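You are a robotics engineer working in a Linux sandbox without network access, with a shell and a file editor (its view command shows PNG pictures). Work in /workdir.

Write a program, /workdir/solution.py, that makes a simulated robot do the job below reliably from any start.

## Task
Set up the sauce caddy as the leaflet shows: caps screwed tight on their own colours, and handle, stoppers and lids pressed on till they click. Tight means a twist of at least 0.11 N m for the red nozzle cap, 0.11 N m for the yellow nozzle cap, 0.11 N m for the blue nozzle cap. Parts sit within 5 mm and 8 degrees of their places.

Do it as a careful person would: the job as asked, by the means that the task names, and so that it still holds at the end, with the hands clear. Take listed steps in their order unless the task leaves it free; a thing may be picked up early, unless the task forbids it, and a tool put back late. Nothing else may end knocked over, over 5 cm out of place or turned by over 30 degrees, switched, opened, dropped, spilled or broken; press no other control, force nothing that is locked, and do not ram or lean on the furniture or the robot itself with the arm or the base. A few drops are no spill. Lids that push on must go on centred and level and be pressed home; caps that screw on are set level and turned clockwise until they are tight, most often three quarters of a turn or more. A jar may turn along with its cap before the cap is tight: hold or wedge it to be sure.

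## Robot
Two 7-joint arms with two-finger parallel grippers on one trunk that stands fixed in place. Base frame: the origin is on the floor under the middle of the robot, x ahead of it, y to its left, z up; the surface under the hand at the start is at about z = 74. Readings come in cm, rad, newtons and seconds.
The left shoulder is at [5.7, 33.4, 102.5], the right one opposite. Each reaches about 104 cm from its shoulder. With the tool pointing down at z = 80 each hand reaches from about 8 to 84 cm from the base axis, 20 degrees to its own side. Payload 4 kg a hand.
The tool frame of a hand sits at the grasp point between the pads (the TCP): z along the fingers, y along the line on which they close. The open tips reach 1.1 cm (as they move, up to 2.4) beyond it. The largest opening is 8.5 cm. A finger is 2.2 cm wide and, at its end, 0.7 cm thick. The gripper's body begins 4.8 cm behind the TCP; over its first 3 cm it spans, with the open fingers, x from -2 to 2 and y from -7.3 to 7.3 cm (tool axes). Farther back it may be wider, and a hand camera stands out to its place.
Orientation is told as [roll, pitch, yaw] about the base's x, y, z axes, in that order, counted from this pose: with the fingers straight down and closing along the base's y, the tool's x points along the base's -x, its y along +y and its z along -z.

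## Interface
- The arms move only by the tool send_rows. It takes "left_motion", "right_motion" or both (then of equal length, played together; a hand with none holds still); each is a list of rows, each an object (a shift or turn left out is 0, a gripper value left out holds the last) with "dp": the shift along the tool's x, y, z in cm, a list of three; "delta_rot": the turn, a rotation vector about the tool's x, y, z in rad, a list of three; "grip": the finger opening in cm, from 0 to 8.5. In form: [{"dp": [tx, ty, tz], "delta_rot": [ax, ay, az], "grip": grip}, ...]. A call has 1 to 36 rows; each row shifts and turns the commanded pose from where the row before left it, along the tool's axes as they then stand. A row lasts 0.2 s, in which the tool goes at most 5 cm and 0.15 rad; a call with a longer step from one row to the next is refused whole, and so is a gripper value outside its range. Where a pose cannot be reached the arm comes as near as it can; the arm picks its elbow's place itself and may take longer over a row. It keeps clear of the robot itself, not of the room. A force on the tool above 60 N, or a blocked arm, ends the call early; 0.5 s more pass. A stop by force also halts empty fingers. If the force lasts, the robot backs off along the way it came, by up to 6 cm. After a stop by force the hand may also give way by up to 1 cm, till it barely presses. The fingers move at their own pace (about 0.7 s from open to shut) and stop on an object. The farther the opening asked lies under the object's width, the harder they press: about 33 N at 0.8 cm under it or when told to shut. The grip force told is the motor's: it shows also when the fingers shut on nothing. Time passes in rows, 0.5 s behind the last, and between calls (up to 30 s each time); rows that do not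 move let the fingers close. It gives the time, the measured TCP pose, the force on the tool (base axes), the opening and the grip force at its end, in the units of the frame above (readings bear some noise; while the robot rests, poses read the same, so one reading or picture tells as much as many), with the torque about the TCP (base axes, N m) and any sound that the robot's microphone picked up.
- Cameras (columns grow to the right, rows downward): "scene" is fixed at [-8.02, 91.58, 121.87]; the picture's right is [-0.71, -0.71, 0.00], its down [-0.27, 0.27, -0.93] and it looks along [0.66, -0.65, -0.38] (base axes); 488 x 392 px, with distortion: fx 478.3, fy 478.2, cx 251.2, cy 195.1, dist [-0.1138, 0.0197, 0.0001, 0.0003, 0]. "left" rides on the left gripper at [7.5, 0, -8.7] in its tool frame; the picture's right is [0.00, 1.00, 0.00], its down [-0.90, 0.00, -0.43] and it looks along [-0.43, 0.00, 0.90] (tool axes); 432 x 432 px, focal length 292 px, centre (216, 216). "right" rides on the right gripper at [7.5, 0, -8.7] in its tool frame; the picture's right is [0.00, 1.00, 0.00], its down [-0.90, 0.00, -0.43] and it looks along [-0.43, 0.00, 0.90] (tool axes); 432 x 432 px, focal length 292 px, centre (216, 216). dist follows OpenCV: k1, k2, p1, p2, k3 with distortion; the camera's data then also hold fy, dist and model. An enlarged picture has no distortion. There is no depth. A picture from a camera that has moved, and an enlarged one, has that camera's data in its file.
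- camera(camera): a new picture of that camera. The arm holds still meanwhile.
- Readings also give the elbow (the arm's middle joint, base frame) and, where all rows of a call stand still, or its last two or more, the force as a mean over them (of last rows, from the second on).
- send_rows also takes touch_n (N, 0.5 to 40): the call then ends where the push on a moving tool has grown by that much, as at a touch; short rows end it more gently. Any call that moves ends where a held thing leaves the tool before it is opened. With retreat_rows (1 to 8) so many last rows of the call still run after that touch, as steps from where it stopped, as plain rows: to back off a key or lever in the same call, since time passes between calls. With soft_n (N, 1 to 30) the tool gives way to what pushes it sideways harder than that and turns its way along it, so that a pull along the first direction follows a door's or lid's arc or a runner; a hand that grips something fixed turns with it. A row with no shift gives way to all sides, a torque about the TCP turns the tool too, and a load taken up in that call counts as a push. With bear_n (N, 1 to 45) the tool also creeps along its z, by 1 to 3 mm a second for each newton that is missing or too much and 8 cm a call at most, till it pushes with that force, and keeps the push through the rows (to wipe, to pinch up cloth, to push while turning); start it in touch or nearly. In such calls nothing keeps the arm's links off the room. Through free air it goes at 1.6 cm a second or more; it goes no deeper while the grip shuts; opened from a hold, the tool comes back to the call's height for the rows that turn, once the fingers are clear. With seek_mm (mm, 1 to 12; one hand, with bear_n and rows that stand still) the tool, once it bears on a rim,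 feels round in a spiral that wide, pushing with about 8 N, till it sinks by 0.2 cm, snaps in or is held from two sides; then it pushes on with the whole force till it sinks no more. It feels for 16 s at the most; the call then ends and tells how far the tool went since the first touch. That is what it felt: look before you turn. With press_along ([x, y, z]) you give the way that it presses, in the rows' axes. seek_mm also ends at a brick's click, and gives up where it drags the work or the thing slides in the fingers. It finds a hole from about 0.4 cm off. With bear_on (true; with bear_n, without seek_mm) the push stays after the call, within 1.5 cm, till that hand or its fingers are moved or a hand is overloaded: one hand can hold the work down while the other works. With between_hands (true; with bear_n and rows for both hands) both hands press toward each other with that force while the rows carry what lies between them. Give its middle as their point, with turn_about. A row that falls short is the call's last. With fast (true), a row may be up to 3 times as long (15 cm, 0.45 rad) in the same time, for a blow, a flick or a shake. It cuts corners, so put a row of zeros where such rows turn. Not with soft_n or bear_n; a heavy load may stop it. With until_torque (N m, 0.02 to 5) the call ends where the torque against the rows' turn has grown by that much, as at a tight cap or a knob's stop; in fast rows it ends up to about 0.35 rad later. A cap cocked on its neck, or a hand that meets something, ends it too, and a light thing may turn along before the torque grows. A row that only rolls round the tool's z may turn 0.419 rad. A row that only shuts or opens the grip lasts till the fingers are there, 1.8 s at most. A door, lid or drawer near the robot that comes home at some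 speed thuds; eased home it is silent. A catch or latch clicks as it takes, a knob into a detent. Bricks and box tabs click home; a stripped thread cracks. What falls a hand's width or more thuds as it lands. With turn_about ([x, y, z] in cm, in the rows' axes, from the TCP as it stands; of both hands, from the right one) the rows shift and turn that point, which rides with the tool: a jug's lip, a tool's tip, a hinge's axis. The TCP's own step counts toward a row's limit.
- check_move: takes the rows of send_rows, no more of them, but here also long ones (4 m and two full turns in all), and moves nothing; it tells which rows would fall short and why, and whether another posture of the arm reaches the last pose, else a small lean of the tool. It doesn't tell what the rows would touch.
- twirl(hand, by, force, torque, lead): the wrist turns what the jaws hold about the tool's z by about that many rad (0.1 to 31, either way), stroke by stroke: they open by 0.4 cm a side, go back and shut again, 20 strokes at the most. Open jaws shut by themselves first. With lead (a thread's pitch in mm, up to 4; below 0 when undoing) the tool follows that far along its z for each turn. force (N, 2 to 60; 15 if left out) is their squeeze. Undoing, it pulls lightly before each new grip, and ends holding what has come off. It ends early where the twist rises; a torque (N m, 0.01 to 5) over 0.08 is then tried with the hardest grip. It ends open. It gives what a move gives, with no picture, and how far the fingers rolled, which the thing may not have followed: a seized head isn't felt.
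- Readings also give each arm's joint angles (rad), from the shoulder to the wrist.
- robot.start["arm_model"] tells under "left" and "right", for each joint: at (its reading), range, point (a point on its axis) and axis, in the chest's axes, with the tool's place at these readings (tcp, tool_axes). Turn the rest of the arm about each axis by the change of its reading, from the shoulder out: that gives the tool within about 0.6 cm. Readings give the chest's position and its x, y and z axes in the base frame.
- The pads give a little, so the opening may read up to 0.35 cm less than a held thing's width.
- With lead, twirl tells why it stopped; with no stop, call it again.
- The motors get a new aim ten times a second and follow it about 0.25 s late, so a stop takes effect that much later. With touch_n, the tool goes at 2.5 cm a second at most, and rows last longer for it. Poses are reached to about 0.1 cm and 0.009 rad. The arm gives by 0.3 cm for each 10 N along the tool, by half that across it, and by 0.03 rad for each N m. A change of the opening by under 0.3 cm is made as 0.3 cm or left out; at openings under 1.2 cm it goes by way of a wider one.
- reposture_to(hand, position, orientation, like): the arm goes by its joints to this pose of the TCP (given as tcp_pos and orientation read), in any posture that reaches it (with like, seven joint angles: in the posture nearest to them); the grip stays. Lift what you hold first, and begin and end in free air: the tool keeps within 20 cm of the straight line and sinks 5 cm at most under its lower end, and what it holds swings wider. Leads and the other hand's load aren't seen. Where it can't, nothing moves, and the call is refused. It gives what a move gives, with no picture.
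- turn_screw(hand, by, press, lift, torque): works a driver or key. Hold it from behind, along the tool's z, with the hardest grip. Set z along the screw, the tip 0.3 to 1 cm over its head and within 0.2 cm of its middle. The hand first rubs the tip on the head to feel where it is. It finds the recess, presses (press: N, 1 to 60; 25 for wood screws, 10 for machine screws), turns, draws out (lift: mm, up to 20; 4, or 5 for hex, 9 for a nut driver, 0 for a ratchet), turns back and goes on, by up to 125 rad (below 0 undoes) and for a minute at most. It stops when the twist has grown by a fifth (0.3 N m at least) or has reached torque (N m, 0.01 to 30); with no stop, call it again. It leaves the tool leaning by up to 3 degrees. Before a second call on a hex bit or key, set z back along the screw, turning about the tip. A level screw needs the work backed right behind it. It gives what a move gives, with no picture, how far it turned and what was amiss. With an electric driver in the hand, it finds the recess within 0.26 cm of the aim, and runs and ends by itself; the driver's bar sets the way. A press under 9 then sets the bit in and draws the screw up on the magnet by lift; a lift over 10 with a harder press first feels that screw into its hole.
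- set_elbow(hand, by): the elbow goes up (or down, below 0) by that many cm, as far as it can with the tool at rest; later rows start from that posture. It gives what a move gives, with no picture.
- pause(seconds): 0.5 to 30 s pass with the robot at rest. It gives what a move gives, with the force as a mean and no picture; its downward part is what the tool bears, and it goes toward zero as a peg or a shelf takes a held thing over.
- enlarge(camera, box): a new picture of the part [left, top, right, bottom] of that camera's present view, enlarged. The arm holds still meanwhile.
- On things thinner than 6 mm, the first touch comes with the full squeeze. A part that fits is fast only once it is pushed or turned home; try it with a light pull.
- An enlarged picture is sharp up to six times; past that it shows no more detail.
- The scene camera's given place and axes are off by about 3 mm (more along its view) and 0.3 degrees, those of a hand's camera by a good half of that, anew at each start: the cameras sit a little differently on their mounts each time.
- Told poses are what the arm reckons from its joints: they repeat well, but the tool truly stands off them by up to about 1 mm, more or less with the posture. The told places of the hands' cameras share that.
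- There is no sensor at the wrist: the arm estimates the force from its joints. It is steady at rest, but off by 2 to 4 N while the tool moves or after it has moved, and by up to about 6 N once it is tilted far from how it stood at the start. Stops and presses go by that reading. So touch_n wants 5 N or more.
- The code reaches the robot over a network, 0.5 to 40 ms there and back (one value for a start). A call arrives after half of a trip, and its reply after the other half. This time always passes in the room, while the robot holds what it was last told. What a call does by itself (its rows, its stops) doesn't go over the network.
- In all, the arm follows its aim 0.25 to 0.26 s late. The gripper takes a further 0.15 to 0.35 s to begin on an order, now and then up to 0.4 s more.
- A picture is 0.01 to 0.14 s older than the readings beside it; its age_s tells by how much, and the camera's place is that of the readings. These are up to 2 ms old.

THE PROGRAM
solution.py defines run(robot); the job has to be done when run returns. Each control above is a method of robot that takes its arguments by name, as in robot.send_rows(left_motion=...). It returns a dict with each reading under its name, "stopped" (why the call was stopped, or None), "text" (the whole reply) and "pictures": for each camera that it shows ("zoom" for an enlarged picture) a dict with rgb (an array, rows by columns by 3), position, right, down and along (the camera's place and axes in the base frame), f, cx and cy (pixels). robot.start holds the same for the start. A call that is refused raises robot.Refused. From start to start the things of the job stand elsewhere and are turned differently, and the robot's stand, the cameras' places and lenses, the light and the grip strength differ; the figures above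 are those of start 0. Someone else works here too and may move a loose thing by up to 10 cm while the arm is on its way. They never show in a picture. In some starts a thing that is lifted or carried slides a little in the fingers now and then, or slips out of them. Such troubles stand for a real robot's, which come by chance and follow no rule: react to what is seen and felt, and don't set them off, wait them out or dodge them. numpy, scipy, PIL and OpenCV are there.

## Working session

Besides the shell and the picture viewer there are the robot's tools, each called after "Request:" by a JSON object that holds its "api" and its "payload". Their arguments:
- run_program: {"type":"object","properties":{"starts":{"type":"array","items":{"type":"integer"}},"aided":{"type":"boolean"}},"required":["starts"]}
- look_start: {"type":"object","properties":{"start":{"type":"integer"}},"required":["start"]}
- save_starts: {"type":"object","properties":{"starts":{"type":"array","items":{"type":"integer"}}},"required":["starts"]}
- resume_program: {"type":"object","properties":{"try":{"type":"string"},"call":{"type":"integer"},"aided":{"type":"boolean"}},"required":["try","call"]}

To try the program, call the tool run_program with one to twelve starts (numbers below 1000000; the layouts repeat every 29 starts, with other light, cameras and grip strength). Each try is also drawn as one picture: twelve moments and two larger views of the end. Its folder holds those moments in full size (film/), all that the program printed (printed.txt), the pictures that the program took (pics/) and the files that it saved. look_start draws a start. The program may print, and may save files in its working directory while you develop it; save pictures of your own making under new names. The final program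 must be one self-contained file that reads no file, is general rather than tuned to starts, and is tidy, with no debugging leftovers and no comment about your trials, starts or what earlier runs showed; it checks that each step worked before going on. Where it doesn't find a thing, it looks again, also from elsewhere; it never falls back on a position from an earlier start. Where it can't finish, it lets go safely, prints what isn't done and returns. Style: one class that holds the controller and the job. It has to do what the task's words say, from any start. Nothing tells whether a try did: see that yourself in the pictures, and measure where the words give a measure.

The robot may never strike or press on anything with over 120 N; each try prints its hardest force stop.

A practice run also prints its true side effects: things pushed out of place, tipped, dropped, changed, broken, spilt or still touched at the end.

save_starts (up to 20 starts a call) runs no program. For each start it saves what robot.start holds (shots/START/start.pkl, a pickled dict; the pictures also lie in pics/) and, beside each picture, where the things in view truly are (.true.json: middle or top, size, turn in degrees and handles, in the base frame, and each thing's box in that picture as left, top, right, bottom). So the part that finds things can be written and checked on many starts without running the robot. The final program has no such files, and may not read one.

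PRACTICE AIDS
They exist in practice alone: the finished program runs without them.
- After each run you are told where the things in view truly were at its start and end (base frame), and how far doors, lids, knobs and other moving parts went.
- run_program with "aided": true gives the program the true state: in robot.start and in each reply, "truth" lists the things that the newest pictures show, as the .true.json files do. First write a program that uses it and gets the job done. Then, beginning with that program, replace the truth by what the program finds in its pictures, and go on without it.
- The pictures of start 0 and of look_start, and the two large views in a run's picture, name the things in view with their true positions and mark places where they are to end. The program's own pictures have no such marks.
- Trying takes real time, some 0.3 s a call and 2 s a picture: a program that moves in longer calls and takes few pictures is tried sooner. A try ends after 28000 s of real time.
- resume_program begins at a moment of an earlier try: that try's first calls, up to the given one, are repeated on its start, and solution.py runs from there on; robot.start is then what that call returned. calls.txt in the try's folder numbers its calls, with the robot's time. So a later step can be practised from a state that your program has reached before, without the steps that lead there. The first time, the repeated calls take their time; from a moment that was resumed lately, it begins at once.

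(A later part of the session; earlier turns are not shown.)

Request:
{"api": "run_program", "payload": {"starts": [174,175,177,180,181,183,186,189], "aided": true}}

```text
start 174: the program ran to its end; ended at 1379 s after 893 calls; force stops 0; side effects: none; picture: runs/027_start174/film.png
truly, at the start (base frame, cm): short orange divider middle [73.5, -6.3, 76.8], turned -78.0 degrees; short orange divider middle [76.5, -21.0, 76.8], turned -78.0 degrees; chilli sauce bottle middle [56.2, 42.6, 80.7], turned 176.0 degrees; peanut sauce bottle middle [58.0, 61.0, 76.5], turned 12.0 degrees; sweet soy sauce bottle middle [52.5, 23.3, 80.7], turned -32.0 degrees; green topping jar middle [52.4, -8.6, 78.2], turned -112.0 degrees; pink topping jar middle [64.5, -17.3, 78.2], turned -157.0 degrees; steel pepper shaker middle [66.9, -27.0, 79.2], turned 90.0 degrees; black carrying handle middle [69.6, -14.7, 81.0], turned -78.0 degrees; red nozzle cap middle [40.1, 10.8, 76.6], turned -121.0 degrees; red tip stopper middle [50.1, 4.9, 75.8], turned -8.0 degrees; yellow nozzle cap middle [43.7, 18.1, 76.9], turned 10.0 degrees; yellow tip stopper middle [50.0, 49.7, 75.8], turned 8.0 degrees; blue nozzle cap middle [43.5, 33.6, 76.9], turned 74.0 degrees; blue tip stopper middle [65.0, 41.9, 75.8], turned -81.0 degrees; green jar lid middle [54.9, -34.4, 75.4], turned -40.0 degrees
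truly, at the end (base frame, cm): short orange divider middle [60.3, 7.4, 77.2], turned -168.0 degrees; short orange divider middle [59.1, 13.2, 77.2], turned -168.0 degrees; chilli sauce bottle middle [56.2, 42.6, 80.7], turned 176.0 degrees; peanut sauce bottle middle [57.2, 65.5, 76.5], turned 11.0 degrees; sweet soy sauce bottle middle [52.5, 23.3, 80.7], turned -32.0 degrees; green topping jar middle [52.4, -8.6, 78.2], turned -112.0 degrees; pink topping jar middle [57.7, 3.9, 78.6], turned 134.0 degrees; steel pepper shaker middle [47.1, 10.7, 79.2], turned 92.0 degrees; black carrying handle middle [59.6, 10.3, 81.4], turned -78.0 degrees; red nozzle cap middle [40.1, 10.8, 76.6], turned -122.0 degrees; red tip stopper middle [50.1, 4.9, 75.8], turned -8.0 degrees; yellow nozzle cap middle [43.8, 18.2, 76.9], turned 10.0 degrees; yellow tip stopper middle [50.0, 49.7, 75.8], turned 8.0 degrees; blue nozzle cap middle [43.6, 33.6, 76.9], turned 74.0 degrees; blue tip stopper middle [65.0, 41.9, 75.8], turned -81.0 degrees; green jar lid middle [54.9, -34.4, 75.4], turned -40.0 degrees
Setback: the fingers missed the right divider.
Setback: the fingers missed the right divider.
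Setback: the pink lid does not go into its place.
Setback: the pink lid did not click.
['left divider', 'right divider', 'handle', 'pink jar', 'pink lid']
real 1998 s, robot 1379 s, calls 893

start 175: the program ran to its end; ended at 1131 s after 724 calls; force stops 0; side effects: none; picture: runs/027_start175/film.png
truly, at the start (base frame, cm): short orange divider middle [68.8, -0.3, 76.8], turned -76.0 degrees; short orange divider middle [72.5, -14.8, 76.8], turned -76.0 degrees; chilli sauce bottle middle [43.9, 46.5, 80.7], turned -135.0 degrees; peanut sauce bottle middle [53.8, 42.9, 80.7], turned -167.0 degrees; sweet soy sauce bottle middle [63.5, 23.1, 80.7], turned -165.0 degrees; green topping jar middle [37.5, 19.0, 78.2], turned -117.0 degrees; pink topping jar middle [42.0, -3.8, 78.2], turned -67.0 degrees; steel pepper shaker middle [60.8, -33.5, 76.2], turned -166.0 degrees; black carrying handle middle [65.3, -8.9, 81.0], turned -76.0 degrees; red nozzle cap middle [46.2, 56.5, 76.9], turned 158.0 degrees; red tip stopper middle [64.3, 15.4, 75.8], turned -22.0 degrees; yellow nozzle cap middle [56.3, 34.8, 76.9], turned -141.0 degrees; yellow tip stopper middle [57.6, 60.4, 74.8], turned 162.0 degrees; blue nozzle cap middle [30.7, 31.3, 76.6], turned -37.0 degrees; blue tip stopper middle [59.3, 53.8, 74.8], turned -76.0 degrees; green jar lid middle [46.6, -18.8, 75.6], turned -152.0 degrees
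truly, at the end (base frame, cm): short orange divider middle [54.8, 12.7, 77.2], turned -166.0 degrees; short orange divider middle [53.3, 18.5, 77.2], turned -166.0 degrees; chilli sauce bottle middle [43.9, 46.5, 80.7], turned -135.0 degrees; peanut sauce bottle middle [53.8, 42.9, 80.7], turned -167.0 degrees; sweet soy sauce bottle middle [63.5, 23.1, 80.7], turned -165.0 degrees; green topping jar middle [37.5, 19.0, 78.2], turned -117.0 degrees; pink topping jar middle [52.5, 9.0, 78.6], turned -22.0 degrees; steel pepper shaker middle [61.8, -38.0, 76.2], turned -165.0 degrees; black carrying handle middle [54.0, 15.6, 81.4], turned -76.0 degrees; red nozzle cap middle [46.2, 56.5, 76.9], turned 158.0 degrees; red tip stopper middle [64.3, 15.4, 75.8], turned -22.0 degrees; yellow nozzle cap middle [56.3, 34.8, 76.9], turned -141.0 degrees; yellow tip stopper middle [57.9, 61.2, 74.8], turned 160.0 degrees; blue nozzle cap middle [30.6, 31.3, 76.6], turned -37.0 degrees; blue tip stopper middle [62.3, 54.5, 74.8], turned -79.0 degrees; green jar lid middle [46.6, -18.8, 75.6], turned -152.0 degrees
Setback: the pink lid does not go into its place.
Setback: the fingers missed the pink lid.
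['left divider', 'right divider', 'handle', 'pink jar', 'pink lid']
real 1697 s, robot 1131 s, calls 724

start 177: the program ran to its end; ended at 894 s after 594 calls; force stops 0; side effects: none; picture: runs/027_start177/film.png
truly, at the start (base frame, cm): short orange divider middle [73.1, -6.1, 76.8], turned -75.0 degrees; short orange divider middle [76.9, -20.6, 76.8], turned -75.0 degrees; chilli sauce bottle middle [41.4, 58.3, 76.4], turned -165.0 degrees; peanut sauce bottle middle [73.9, 41.5, 76.4], turned 100.0 degrees; sweet soy sauce bottle middle [60.7, 25.2, 80.7], turned 34.0 degrees; green topping jar middle [47.0, 4.3, 78.2], turned -119.0 degrees; pink topping jar middle [65.2, -18.5, 78.2], turned 21.0 degrees; steel pepper shaker middle [66.9, -27.2, 79.2], turned 95.0 degrees; black carrying handle middle [69.6, -14.7, 81.0], turned -75.0 degrees; red nozzle cap middle [35.3, 23.6, 76.7], turned -116.0 degrees; red tip stopper middle [66.4, 15.4, 75.8], turned -173.0 degrees; yellow nozzle cap middle [45.5, 12.6, 76.9], turned 153.0 degrees; yellow tip stopper middle [40.2, 42.9, 75.8], turned 73.0 degrees; blue nozzle cap middle [44.9, 32.3, 76.9], turned -117.0 degrees; blue tip stopper middle [52.9, 38.1, 75.8], turned -166.0 degrees; green jar lid middle [57.5, -18.1, 75.6], turned 108.0 degrees
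truly, at the end (base frame, cm): short orange divider middle [59.0, 6.8, 77.2], turned 15.0 degrees; short orange divider middle [57.4, 12.6, 77.2], turned -165.0 degrees; chilli sauce bottle middle [40.1, 62.4, 76.4], turned -165.0 degrees; peanut sauce bottle middle [79.4, 41.2, 76.4], turned 92.0 degrees; sweet soy sauce bottle middle [60.7, 25.2, 80.7], turned 34.0 degrees; green topping jar middle [47.0, 4.3, 78.2], turned -119.0 degrees; pink topping jar middle [57.0, 3.3, 78.6], turned -11.0 degrees; steel pepper shaker middle [50.8, -17.1, 79.2], turned 59.0 degrees; black carrying handle middle [58.2, 9.7, 81.4], turned -75.0 degrees; red nozzle cap middle [35.3, 23.6, 76.6], turned -116.0 degrees; yellow nozzle cap middle [45.5, 12.6, 76.9], turned 153.0 degrees; yellow tip stopper middle [40.2, 42.9, 75.8], turned 73.0 degrees; blue nozzle cap middle [44.9, 32.3, 76.9], turned -117.0 degrees; blue tip stopper middle [52.9, 38.1, 75.8], turned -166.0 degrees; green jar lid middle [57.5, -18.1, 75.6], turned 108.0 degrees; pink jar lid middle [57.0, 3.3, 81.7], turned 30.0 degrees
Setback: the pink lid does not go into its place.
['left divider', 'right divider', 'handle', 'pink jar', 'pink lid']
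real 1462 s, robot 894 s, calls 594

start 180: the program ran to its end; ended at 816 s after 552 calls; force stops 0; side effects: none; picture: runs/027_start180/film.png
truly, at the start (base frame, cm): short orange divider middle [55.6, -24.7, 76.8], turned -92.0 degrees; short orange divider middle [55.0, -39.7, 76.8], turned -92.0 degrees; chilli sauce bottle middle [70.0, 23.2, 76.3], turned 83.0 degrees; peanut sauce bottle middle [44.1, 28.9, 80.7], turned 157.0 degrees; sweet soy sauce bottle middle [54.3, 12.9, 80.7], turned 133.0 degrees; green topping jar middle [56.8, -10.0, 78.2], turned 41.0 degrees; pink topping jar middle [34.7, -44.4, 78.2], turned 177.0 degrees; steel pepper shaker middle [41.8, -38.2, 79.2], turned 68.0 degrees; black carrying handle middle [49.8, -32.0, 81.0], turned -92.0 degrees; red nozzle cap middle [27.9, 9.3, 76.6], turned 126.0 degrees; red tip stopper middle [56.4, 1.4, 75.8], turned -51.0 degrees; yellow nozzle cap middle [40.4, 10.7, 76.9], turned -18.0 degrees; yellow tip stopper middle [31.8, 35.4, 75.8], turned -94.0 degrees; blue nozzle cap middle [27.0, 1.1, 76.5], turned -86.0 degrees; blue tip stopper middle [52.6, 35.8, 75.8], turned -37.0 degrees; green jar lid middle [32.4, -35.6, 75.6], turned -172.0 degrees
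truly, at the end (base frame, cm): short orange divider middle [46.0, -8.3, 77.2], turned 178.0 degrees; short orange divider middle [46.2, -2.3, 77.2], turned 178.0 degrees; chilli sauce bottle middle [66.7, 23.7, 76.3], turned 83.0 degrees; peanut sauce bottle middle [44.1, 28.9, 80.7], turned 157.0 degrees; sweet soy sauce bottle middle [54.3, 12.9, 80.7], turned 133.0 degrees; green topping jar middle [56.9, -10.0, 78.2], turned 41.0 degrees; pink topping jar middle [43.0, -11.1, 78.6], turned -71.0 degrees; steel pepper shaker middle [41.8, -38.2, 79.2], turned 68.0 degrees; black carrying handle middle [46.1, -5.3, 81.4], turned 88.0 degrees; red nozzle cap middle [27.9, 9.3, 76.6], turned 127.0 degrees; red tip stopper middle [56.4, 1.5, 75.8], turned -51.0 degrees; yellow nozzle cap middle [40.4, 10.7, 76.9], turned -18.0 degrees; yellow tip stopper middle [31.8, 35.4, 75.8], turned -94.0 degrees; blue nozzle cap middle [27.0, 1.1, 76.5], turned -85.0 degrees; blue tip stopper middle [52.6, 35.8, 75.8], turned -37.0 degrees; green jar lid middle [32.4, -35.6, 75.6], turned -172.0 degrees
Setback: the pink lid does not go into its place.
['left divider', 'right divider', 'handle', 'pink jar', 'pink lid']
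real 1329 s, robot 816 s, calls 552

start 181: the program ran to its end; ended at 712 s after 484 calls; force stops 0; side effects: none; picture: runs/027_start181/film.png
truly, at the start (base frame, cm): short orange divider middle [56.8, -19.0, 76.8], turned -86.0 degrees; short orange divider middle [57.8, -33.9, 76.8], turned -86.0 degrees; chilli sauce bottle middle [33.1, 38.6, 80.7], turned 174.0 degrees; peanut sauce bottle middle [26.2, 27.5, 80.7], turned 41.0 degrees; sweet soy sauce bottle middle [47.6, 17.7, 80.7], turned -15.0 degrees; green topping jar middle [44.4, -19.5, 78.2], turned -143.0 degrees; pink topping jar middle [37.3, -47.8, 76.4], turned 8.0 degrees; steel pepper shaker middle [43.9, -42.5, 79.2], turned 161.0 degrees; black carrying handle middle [51.8, -26.8, 81.0], turned -86.0 degrees; red nozzle cap middle [58.0, 28.5, 76.6], turned 176.0 degrees; red tip stopper middle [53.4, 23.3, 75.8], turned 26.0 degrees; yellow nozzle cap middle [54.5, 6.7, 76.9], turned 99.0 degrees; yellow tip stopper middle [35.3, 27.2, 75.8], turned 76.0 degrees; blue nozzle cap middle [26.5, 0.3, 76.7], turned 57.0 degrees; green jar lid middle [28.4, -26.1, 75.4], turned 24.0 degrees; pink jar lid middle [31.3, -9.4, 75.6], turned 65.0 degrees
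truly, at the end (base frame, cm): short orange divider middle [45.5, -3.6, 77.2], turned 4.0 degrees; short orange divider middle [45.0, 2.4, 77.2], turned 4.0 degrees; chilli sauce bottle middle [33.1, 38.6, 80.7], turned 174.0 degrees; peanut sauce bottle middle [26.2, 27.5, 80.7], turned 41.0 degrees; sweet soy sauce bottle middle [47.6, 17.7, 80.7], turned -15.0 degrees; green topping jar middle [44.4, -19.5, 78.2], turned -143.0 degrees; pink topping jar middle [42.5, -6.6, 78.6], turned 85.0 degrees; steel pepper shaker middle [43.9, -42.5, 79.2], turned 161.0 degrees; black carrying handle middle [45.2, -0.6, 81.4], turned 94.0 degrees; red nozzle cap middle [58.0, 28.5, 76.6], turned 175.0 degrees; red tip stopper middle [53.4, 23.3, 75.8], turned 26.0 degrees; yellow nozzle cap middle [54.5, 6.7, 76.9], turned 99.0 degrees; yellow tip stopper middle [35.3, 27.2, 75.8], turned 76.0 degrees; blue nozzle cap middle [26.5, 0.3, 76.7], turned 57.0 degrees; green jar lid middle [28.4, -26.1, 75.4], turned 24.0 degrees; pink jar lid middle [42.5, -6.6, 81.7], turned -113.0 degrees
Setback: the pink lid does not go into its place.
['left divider', 'right divider', 'handle', 'pink jar', 'pink lid']
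real 1215 s, robot 712 s, calls 484

start 183: the program ran to its end; ended at 779 s after 534 calls; force stops 0; side effects: none; picture: runs/027_start183/film.png
truly, at the start (base frame, cm): short orange divider middle [71.3, -27.2, 76.8], turned -86.0 degrees; short orange divider middle [72.3, -42.1, 76.8], turned -86.0 degrees; chilli sauce bottle middle [63.4, 17.2, 80.7], turned 153.0 degrees; peanut sauce bottle middle [42.9, 21.8, 80.7], turned -28.0 degrees; sweet soy sauce bottle middle [51.0, 4.5, 80.7], turned -171.0 degrees; green topping jar middle [53.6, -29.2, 78.2], turned 19.0 degrees; pink topping jar middle [45.5, -45.4, 78.2], turned -171.0 degrees; steel pepper shaker middle [60.3, -48.5, 79.2], turned -178.0 degrees; black carrying handle middle [66.3, -35.0, 81.0], turned -86.0 degrees; red nozzle cap middle [42.6, 14.0, 76.9], turned -166.0 degrees; red tip stopper middle [71.2, -1.5, 75.8], turned -47.0 degrees; yellow nozzle cap middle [44.2, -10.4, 76.9], turned 69.0 degrees; yellow tip stopper middle [43.8, 27.6, 75.8], turned 4.0 degrees; blue nozzle cap middle [42.9, 6.3, 76.9], turned 76.0 degrees; blue tip stopper middle [59.9, 34.7, 74.8], turned -176.0 degrees; green jar lid middle [44.4, -37.3, 75.6], turned 165.0 degrees
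truly, at the end (base frame, cm): short orange divider middle [60.1, -11.8, 77.2], turned 4.0 degrees; short orange divider middle [59.6, -5.9, 77.2], turned 4.0 degrees; chilli sauce bottle middle [63.4, 17.2, 80.7], turned 153.0 degrees; peanut sauce bottle middle [42.9, 21.8, 80.7], turned -28.0 degrees; sweet soy sauce bottle middle [51.0, 4.5, 80.7], turned -171.0 degrees; green topping jar middle [53.6, -29.2, 78.2], turned 19.0 degrees; pink topping jar middle [57.3, -14.9, 78.6], turned -59.0 degrees; steel pepper shaker middle [60.4, -48.5, 79.2], turned -178.0 degrees; black carrying handle middle [59.8, -8.8, 81.4], turned -86.0 degrees; red nozzle cap middle [42.6, 14.0, 76.9], turned -166.0 degrees; red tip stopper middle [71.2, -1.5, 75.8], turned -47.0 degrees; yellow nozzle cap middle [44.2, -10.4, 76.9], turned 69.0 degrees; yellow tip stopper middle [43.8, 27.6, 75.8], turned 4.0 degrees; blue nozzle cap middle [42.9, 6.3, 76.9], turned 76.0 degrees; blue tip stopper middle [59.7, 37.8, 74.8], turned 180.0 degrees; green jar lid middle [44.4, -37.3, 75.6], turned 165.0 degrees
Setback: the pink lid does not go into its place.
['left divider', 'right divider', 'handle', 'pink jar', 'pink lid']
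real 1268 s, robot 779 s, calls 534

start 186: the program ran to its end; ended at 1447 s after 942 calls; force stops 0; side effects: none; picture: runs/027_start186/film.png
truly, at the start (base frame, cm): short orange divider middle [78.7, -17.0, 76.8], turned -78.0 degrees; short orange divider middle [81.9, -31.6, 76.8], turned -78.0 degrees; chilli sauce bottle middle [62.3, 28.6, 80.7], turned -157.0 degrees; peanut sauce bottle middle [45.3, 19.4, 80.7], turned -114.0 degrees; sweet soy sauce bottle middle [59.2, 14.6, 80.7], turned 29.0 degrees; green topping jar middle [63.6, -18.2, 78.2], turned -43.0 degrees; pink topping jar middle [58.9, -41.7, 78.2], turned -20.0 degrees; steel pepper shaker middle [50.1, -14.9, 79.2], turned -10.0 degrees; black carrying handle middle [74.9, -25.5, 81.0], turned -78.0 degrees; red nozzle cap middle [45.5, 10.2, 76.9], turned 176.0 degrees; red tip stopper middle [53.2, 12.9, 75.8], turned -111.0 degrees; yellow nozzle cap middle [54.2, -5.7, 76.9], turned -140.0 degrees; yellow tip stopper middle [40.9, 35.4, 75.8], turned 0.0 degrees; blue nozzle cap middle [71.0, 37.8, 76.6], turned -24.0 degrees; blue tip stopper middle [41.2, 41.7, 75.0], turned 47.0 degrees; green jar lid middle [51.5, -31.5, 75.3], turned -125.0 degrees
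truly, at the end (base frame, cm): short orange divider middle [90.2, -26.2, 74.2], turned -60.0 degrees; short orange divider middle [83.9, -26.3, 75.0], turned -77.0 degrees; chilli sauce bottle middle [62.3, 28.6, 80.7], turned -157.0 degrees; peanut sauce bottle middle [45.3, 19.4, 80.7], turned -114.0 degrees; sweet soy sauce bottle middle [59.2, 14.6, 80.7], turned 29.0 degrees; green topping jar middle [63.6, -18.2, 78.2], turned -43.0 degrees; pink topping jar middle [58.9, -41.7, 78.2], turned -20.0 degrees; steel pepper shaker middle [50.1, -14.9, 79.2], turned -10.0 degrees; black carrying handle middle [74.9, -25.5, 81.0], turned -78.0 degrees; red nozzle cap middle [45.5, 10.2, 76.9], turned 176.0 degrees; red tip stopper middle [53.2, 12.9, 75.8], turned -111.0 degrees; yellow nozzle cap middle [54.2, -5.7, 76.9], turned -140.0 degrees; yellow tip stopper middle [40.9, 35.4, 75.8], turned 0.0 degrees; blue nozzle cap middle [71.0, 37.9, 76.6], turned -24.0 degrees; blue tip stopper middle [41.2, 41.7, 75.0], turned 47.0 degrees; green jar lid middle [51.5, -31.5, 75.3], turned -125.0 degrees
Setback: no grasp takes the left divider to its place.
Setback: no grasp takes the left divider to its place.
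Setback: no grasp takes the left divider to its place.
Setback: no grasp takes the left divider to its place.
Setback: no grasp takes the left divider to its place.
Setback: no grasp takes the left divider to its place.
Setback: the right divider could not be brought to its place.
Setback: the right divider could not be brought to its place.
real 1788 s, robot 1447 s, calls 942

start 189: the program ran to its end; ended at 1099 s after 710 calls; force stops 0; side effects: none; picture: runs/027_start189/film.png
truly, at the start (base frame, cm): short orange divider middle [66.3, -37.2, 76.8], turned -97.0 degrees; short orange divider middle [64.5, -52.1, 76.8], turned -97.0 degrees; chilli sauce bottle middle [45.7, 21.0, 80.7], turned -56.0 degrees; peanut sauce bottle middle [84.5, 7.3, 76.3], turned -101.0 degrees; sweet soy sauce bottle middle [67.9, -26.7, 80.7], turned -83.0 degrees; green topping jar middle [56.4, -31.6, 78.2], turned 175.0 degrees; pink topping jar middle [41.1, -27.6, 78.2], turned -46.0 degrees; steel pepper shaker middle [56.5, -57.1, 79.2], turned -37.0 degrees; black carrying handle middle [60.0, -44.0, 81.0], turned -97.0 degrees; red nozzle cap middle [62.2, 23.1, 76.9], turned -140.0 degrees; red tip stopper middle [47.4, -4.7, 75.8], turned -26.0 degrees; yellow nozzle cap middle [53.8, -2.1, 76.9], turned 119.0 degrees; yellow tip stopper middle [51.9, 15.4, 75.8], turned 84.0 degrees; blue nozzle cap middle [40.9, -5.5, 76.6], turned 6.0 degrees; blue tip stopper middle [62.6, 14.3, 75.8], turned 77.0 degrees; green jar lid middle [37.3, -35.1, 75.4], turned -107.0 degrees
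truly, at the end (base frame, cm): short orange divider middle [58.2, -20.1, 77.2], turned -7.0 degrees; short orange divider middle [58.9, -14.1, 77.2], turned -7.0 degrees; chilli sauce bottle middle [45.7, 21.0, 80.7], turned -56.0 degrees; peanut sauce bottle middle [83.2, 2.7, 76.3], turned -92.0 degrees; sweet soy sauce bottle middle [55.1, 7.4, 80.7], turned 28.0 degrees; green topping jar middle [56.4, -31.6, 78.2], turned 175.0 degrees; pink topping jar middle [54.6, -22.5, 78.6], turned -147.0 degrees; steel pepper shaker middle [56.5, -57.1, 79.2], turned -37.0 degrees; black carrying handle middle [58.5, -17.1, 81.4], turned 83.0 degrees; red tip stopper middle [47.5, -4.7, 75.8], turned -26.0 degrees; yellow nozzle cap middle [53.8, -2.1, 76.9], turned 119.0 degrees; yellow tip stopper middle [51.9, 15.4, 75.8], turned 84.0 degrees; blue nozzle cap middle [40.8, -5.5, 76.6], turned 7.0 degrees; blue tip stopper middle [62.6, 14.3, 75.8], turned 77.0 degrees; green jar lid middle [37.3, -35.1, 75.4], turned -107.0 degrees; pink jar lid middle [54.6, -22.5, 81.7], turned 43.0 degrees
Setback: the fingers missed the right divider.
Setback: the pink lid does not go into its place.
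['left divider', 'right divider', 'handle', 'pink jar', 'pink lid']
real 1664 s, robot 1099 s, calls 710
```

```bash
cd /workdir && ls dev && cat dev/opt.json && cat dev/build.py && ls
```

```text
__pycache__
arm.py
build.py
built.py
core.py
dv.py
e1.py
ed.py
exp_a.py
exp_b.py
good_015.py
head.py
job.py
kin.py
layouts.py
lg.py
lib0.py
lib1.py
lint.py
opt.json
parts.py
pic.py
plan.py
rep.py
see.py
see_old.txt
seq.py
sheet.py
survey0.py
t_all.py
t_case.py
t_casekin.py
t_cmp.py
t_drag.py
t_drop.py
t_dry.py
t_fits.py
t_held.py
t_hole.py
t_kin.py
t_leaf.py
t_lying.py
t_off.py
t_plan.py
t_round.py
t_seek.py
t_stop.py
t_survey.py
t_tune.py
t_why.py
tail.py
trace_tools.py
v.py
v018
v020
v024
v025
v026
vis0.py
{"draw":0,"setbacks":7,"exp":"exp_b.py","drop":{"seed":11,"h":[6,16],"tilt":[0,0.05],"more":1,"p":{"divider":1}}}
import sys,os
D='/workdir/dev/'
def source(): return ''.join(open(D+f).read() for f in ('core.py','parts.py','kin.py','head.py','arm.py','see.py','plan.py','job.py') if os.path.exists(D+f))
if __name__=='__main__':
    s=source(); open(D+'built.py','w').write(s)
    if len(sys.argv)>1: open('/workdir/solution.py','w').write(s+(open(D+sys.argv[1]).read() if sys.argv[1]!='final' else ''))
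    print(len(s.split('\n')),'lines')
dev
pics
runs
shots
solution.py
start0
```

```bash
cd /workdir && mkdir -p dev/v027 && cp dev/{core,parts,kin,head,arm,see,plan,job}.py dev/v027/ && echo '{"draw":0,"setbacks":10}' > dev/opt.json && python3 dev/build.py final && cp solution.py dev/v027/solution.py && (cd dev && python3 lint.py) && python3 -c "import ast;ast.parse(open('/workdir/solution.py').read())" && grep -n "open(\|truth\|print(" solution.py && tail -30 solution.py && head -40 solution.py
```

```text
1931 lines
unused globals ['y']
unused methods set()
long lines 0 120
1881:            print(f"Setback: {trouble}.")
1926:        print(f"Not done: {', '.join(undone)}." if undone else "The caddy is set up.")
    def assemble(self):
        self.survey()
        for _ in range(2):
            for part in self.parts:
                if not is_done(part) and (part.base is self.tray or is_done(part.base)):
                    self.persist(part)
            self.attempt(self.inspect)
            if all(map(is_done, self.parts)):
                break

    def withdraw(self, hand):
        """Sets down what the hand still holds, by touch alone, and takes the hand away."""
        if self.held[hand]:
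            spot = self.free_spots(self.held[hand].part)[0]
            self.travel(hand, pose((*spot[:2, 3], 100), self.tcp(hand)[:3, :3]))
            self.glide(hand, raised(self.tcp(hand), -25), pace=1, touch_n=8)
            self.held[hand] = None
            self.grip(hand, self.opening(hand) + 1.5)
        self.park(hand)

    def run(self):
        self.attempt(self.assemble)
        for hand in SIDE:
            self.attempt(self.withdraw, hand)
        undone = [part.name for part in self.parts if not is_done(part)]
        print(f"Not done: {', '.join(undone)}." if undone else "The caddy is set up.")


def run(robot):
    SauceCaddy(robot).run()
"""Sets up the sauce caddy as its leaflet shows.

Things are found by fitting their outlines to the hand cameras' pictures. Grasps and routes are chosen with a model
of the arms and of what stands on the table. Lengths are in cm, angles in rad and poses are 4 x 4 matrices.
"""
from functools import lru_cache
from itertools import product
from types import SimpleNamespace as Record

import cv2
import numpy as np
from numpy.linalg import inv as inverse, norm
from scipy.spatial import ConvexHull
from scipy.spatial.transform import Rotation

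X, Y, Z = np.eye(3)
SIDE, OTHER = {"left": 1, "right": -1}, {"left": "right", "right": "left"}

TABLE, BOARD, FLOOR = 74.0, 74.8, 0.4  # tops of the table and the board, thickness of the tray's floor
ROW, PITCH = 3.05, 6.0  # the tray's cells, from its middle
BOARD_SIZE = 15.5, 42  # half of each side
WORK_AREA = (-20, -58), (36, 60)  # corners in the board's frame
LEAD, CAP_HOME = 0.33, 10.62  # the thread's pitch, a tight cap's height on its bottle
TIGHT = 0.2  # N m, the twist asked for with a margin
SIDE_HOLDS = [(4.96, 3.6, 1.2), (4.96, 3.6, 0.6)]  # holds on a bottle's body

UPPER_ARM, FOREARM, WRIST, REACH = 42.08, 31.43, 31.0, 72.8
CRUISE, STANDOFF = 92.5, 8.0  # a height above everything, the distance for a last look before a grasp
HUB = np.array([42, 22, 111.0])  # free air for the left hand, mirrored for the right
STATIONS = np.array([(6, 10, 0.25), (-6, 38, 0.25), (-2, 42, 1.6), (-5, 20, 1.6), (-7, 12, 3.2), (8, 36, 2.9)])
STOP_COST = 3  # of setting a part down or handing it over on the way
TILTS = [0] + [sign * tilt for tilt in (0.17, 0.35, 0.55, 0.8, 1.05, 1.3, np.pi / 2, 1.8, 2.05) for sign in (1, -1)]


# ---------------------------------------------------------------- poses

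def unit(v):
    return v / np.maximum(norm(v, axis=-1, keepdims=True), 1e-9)
```

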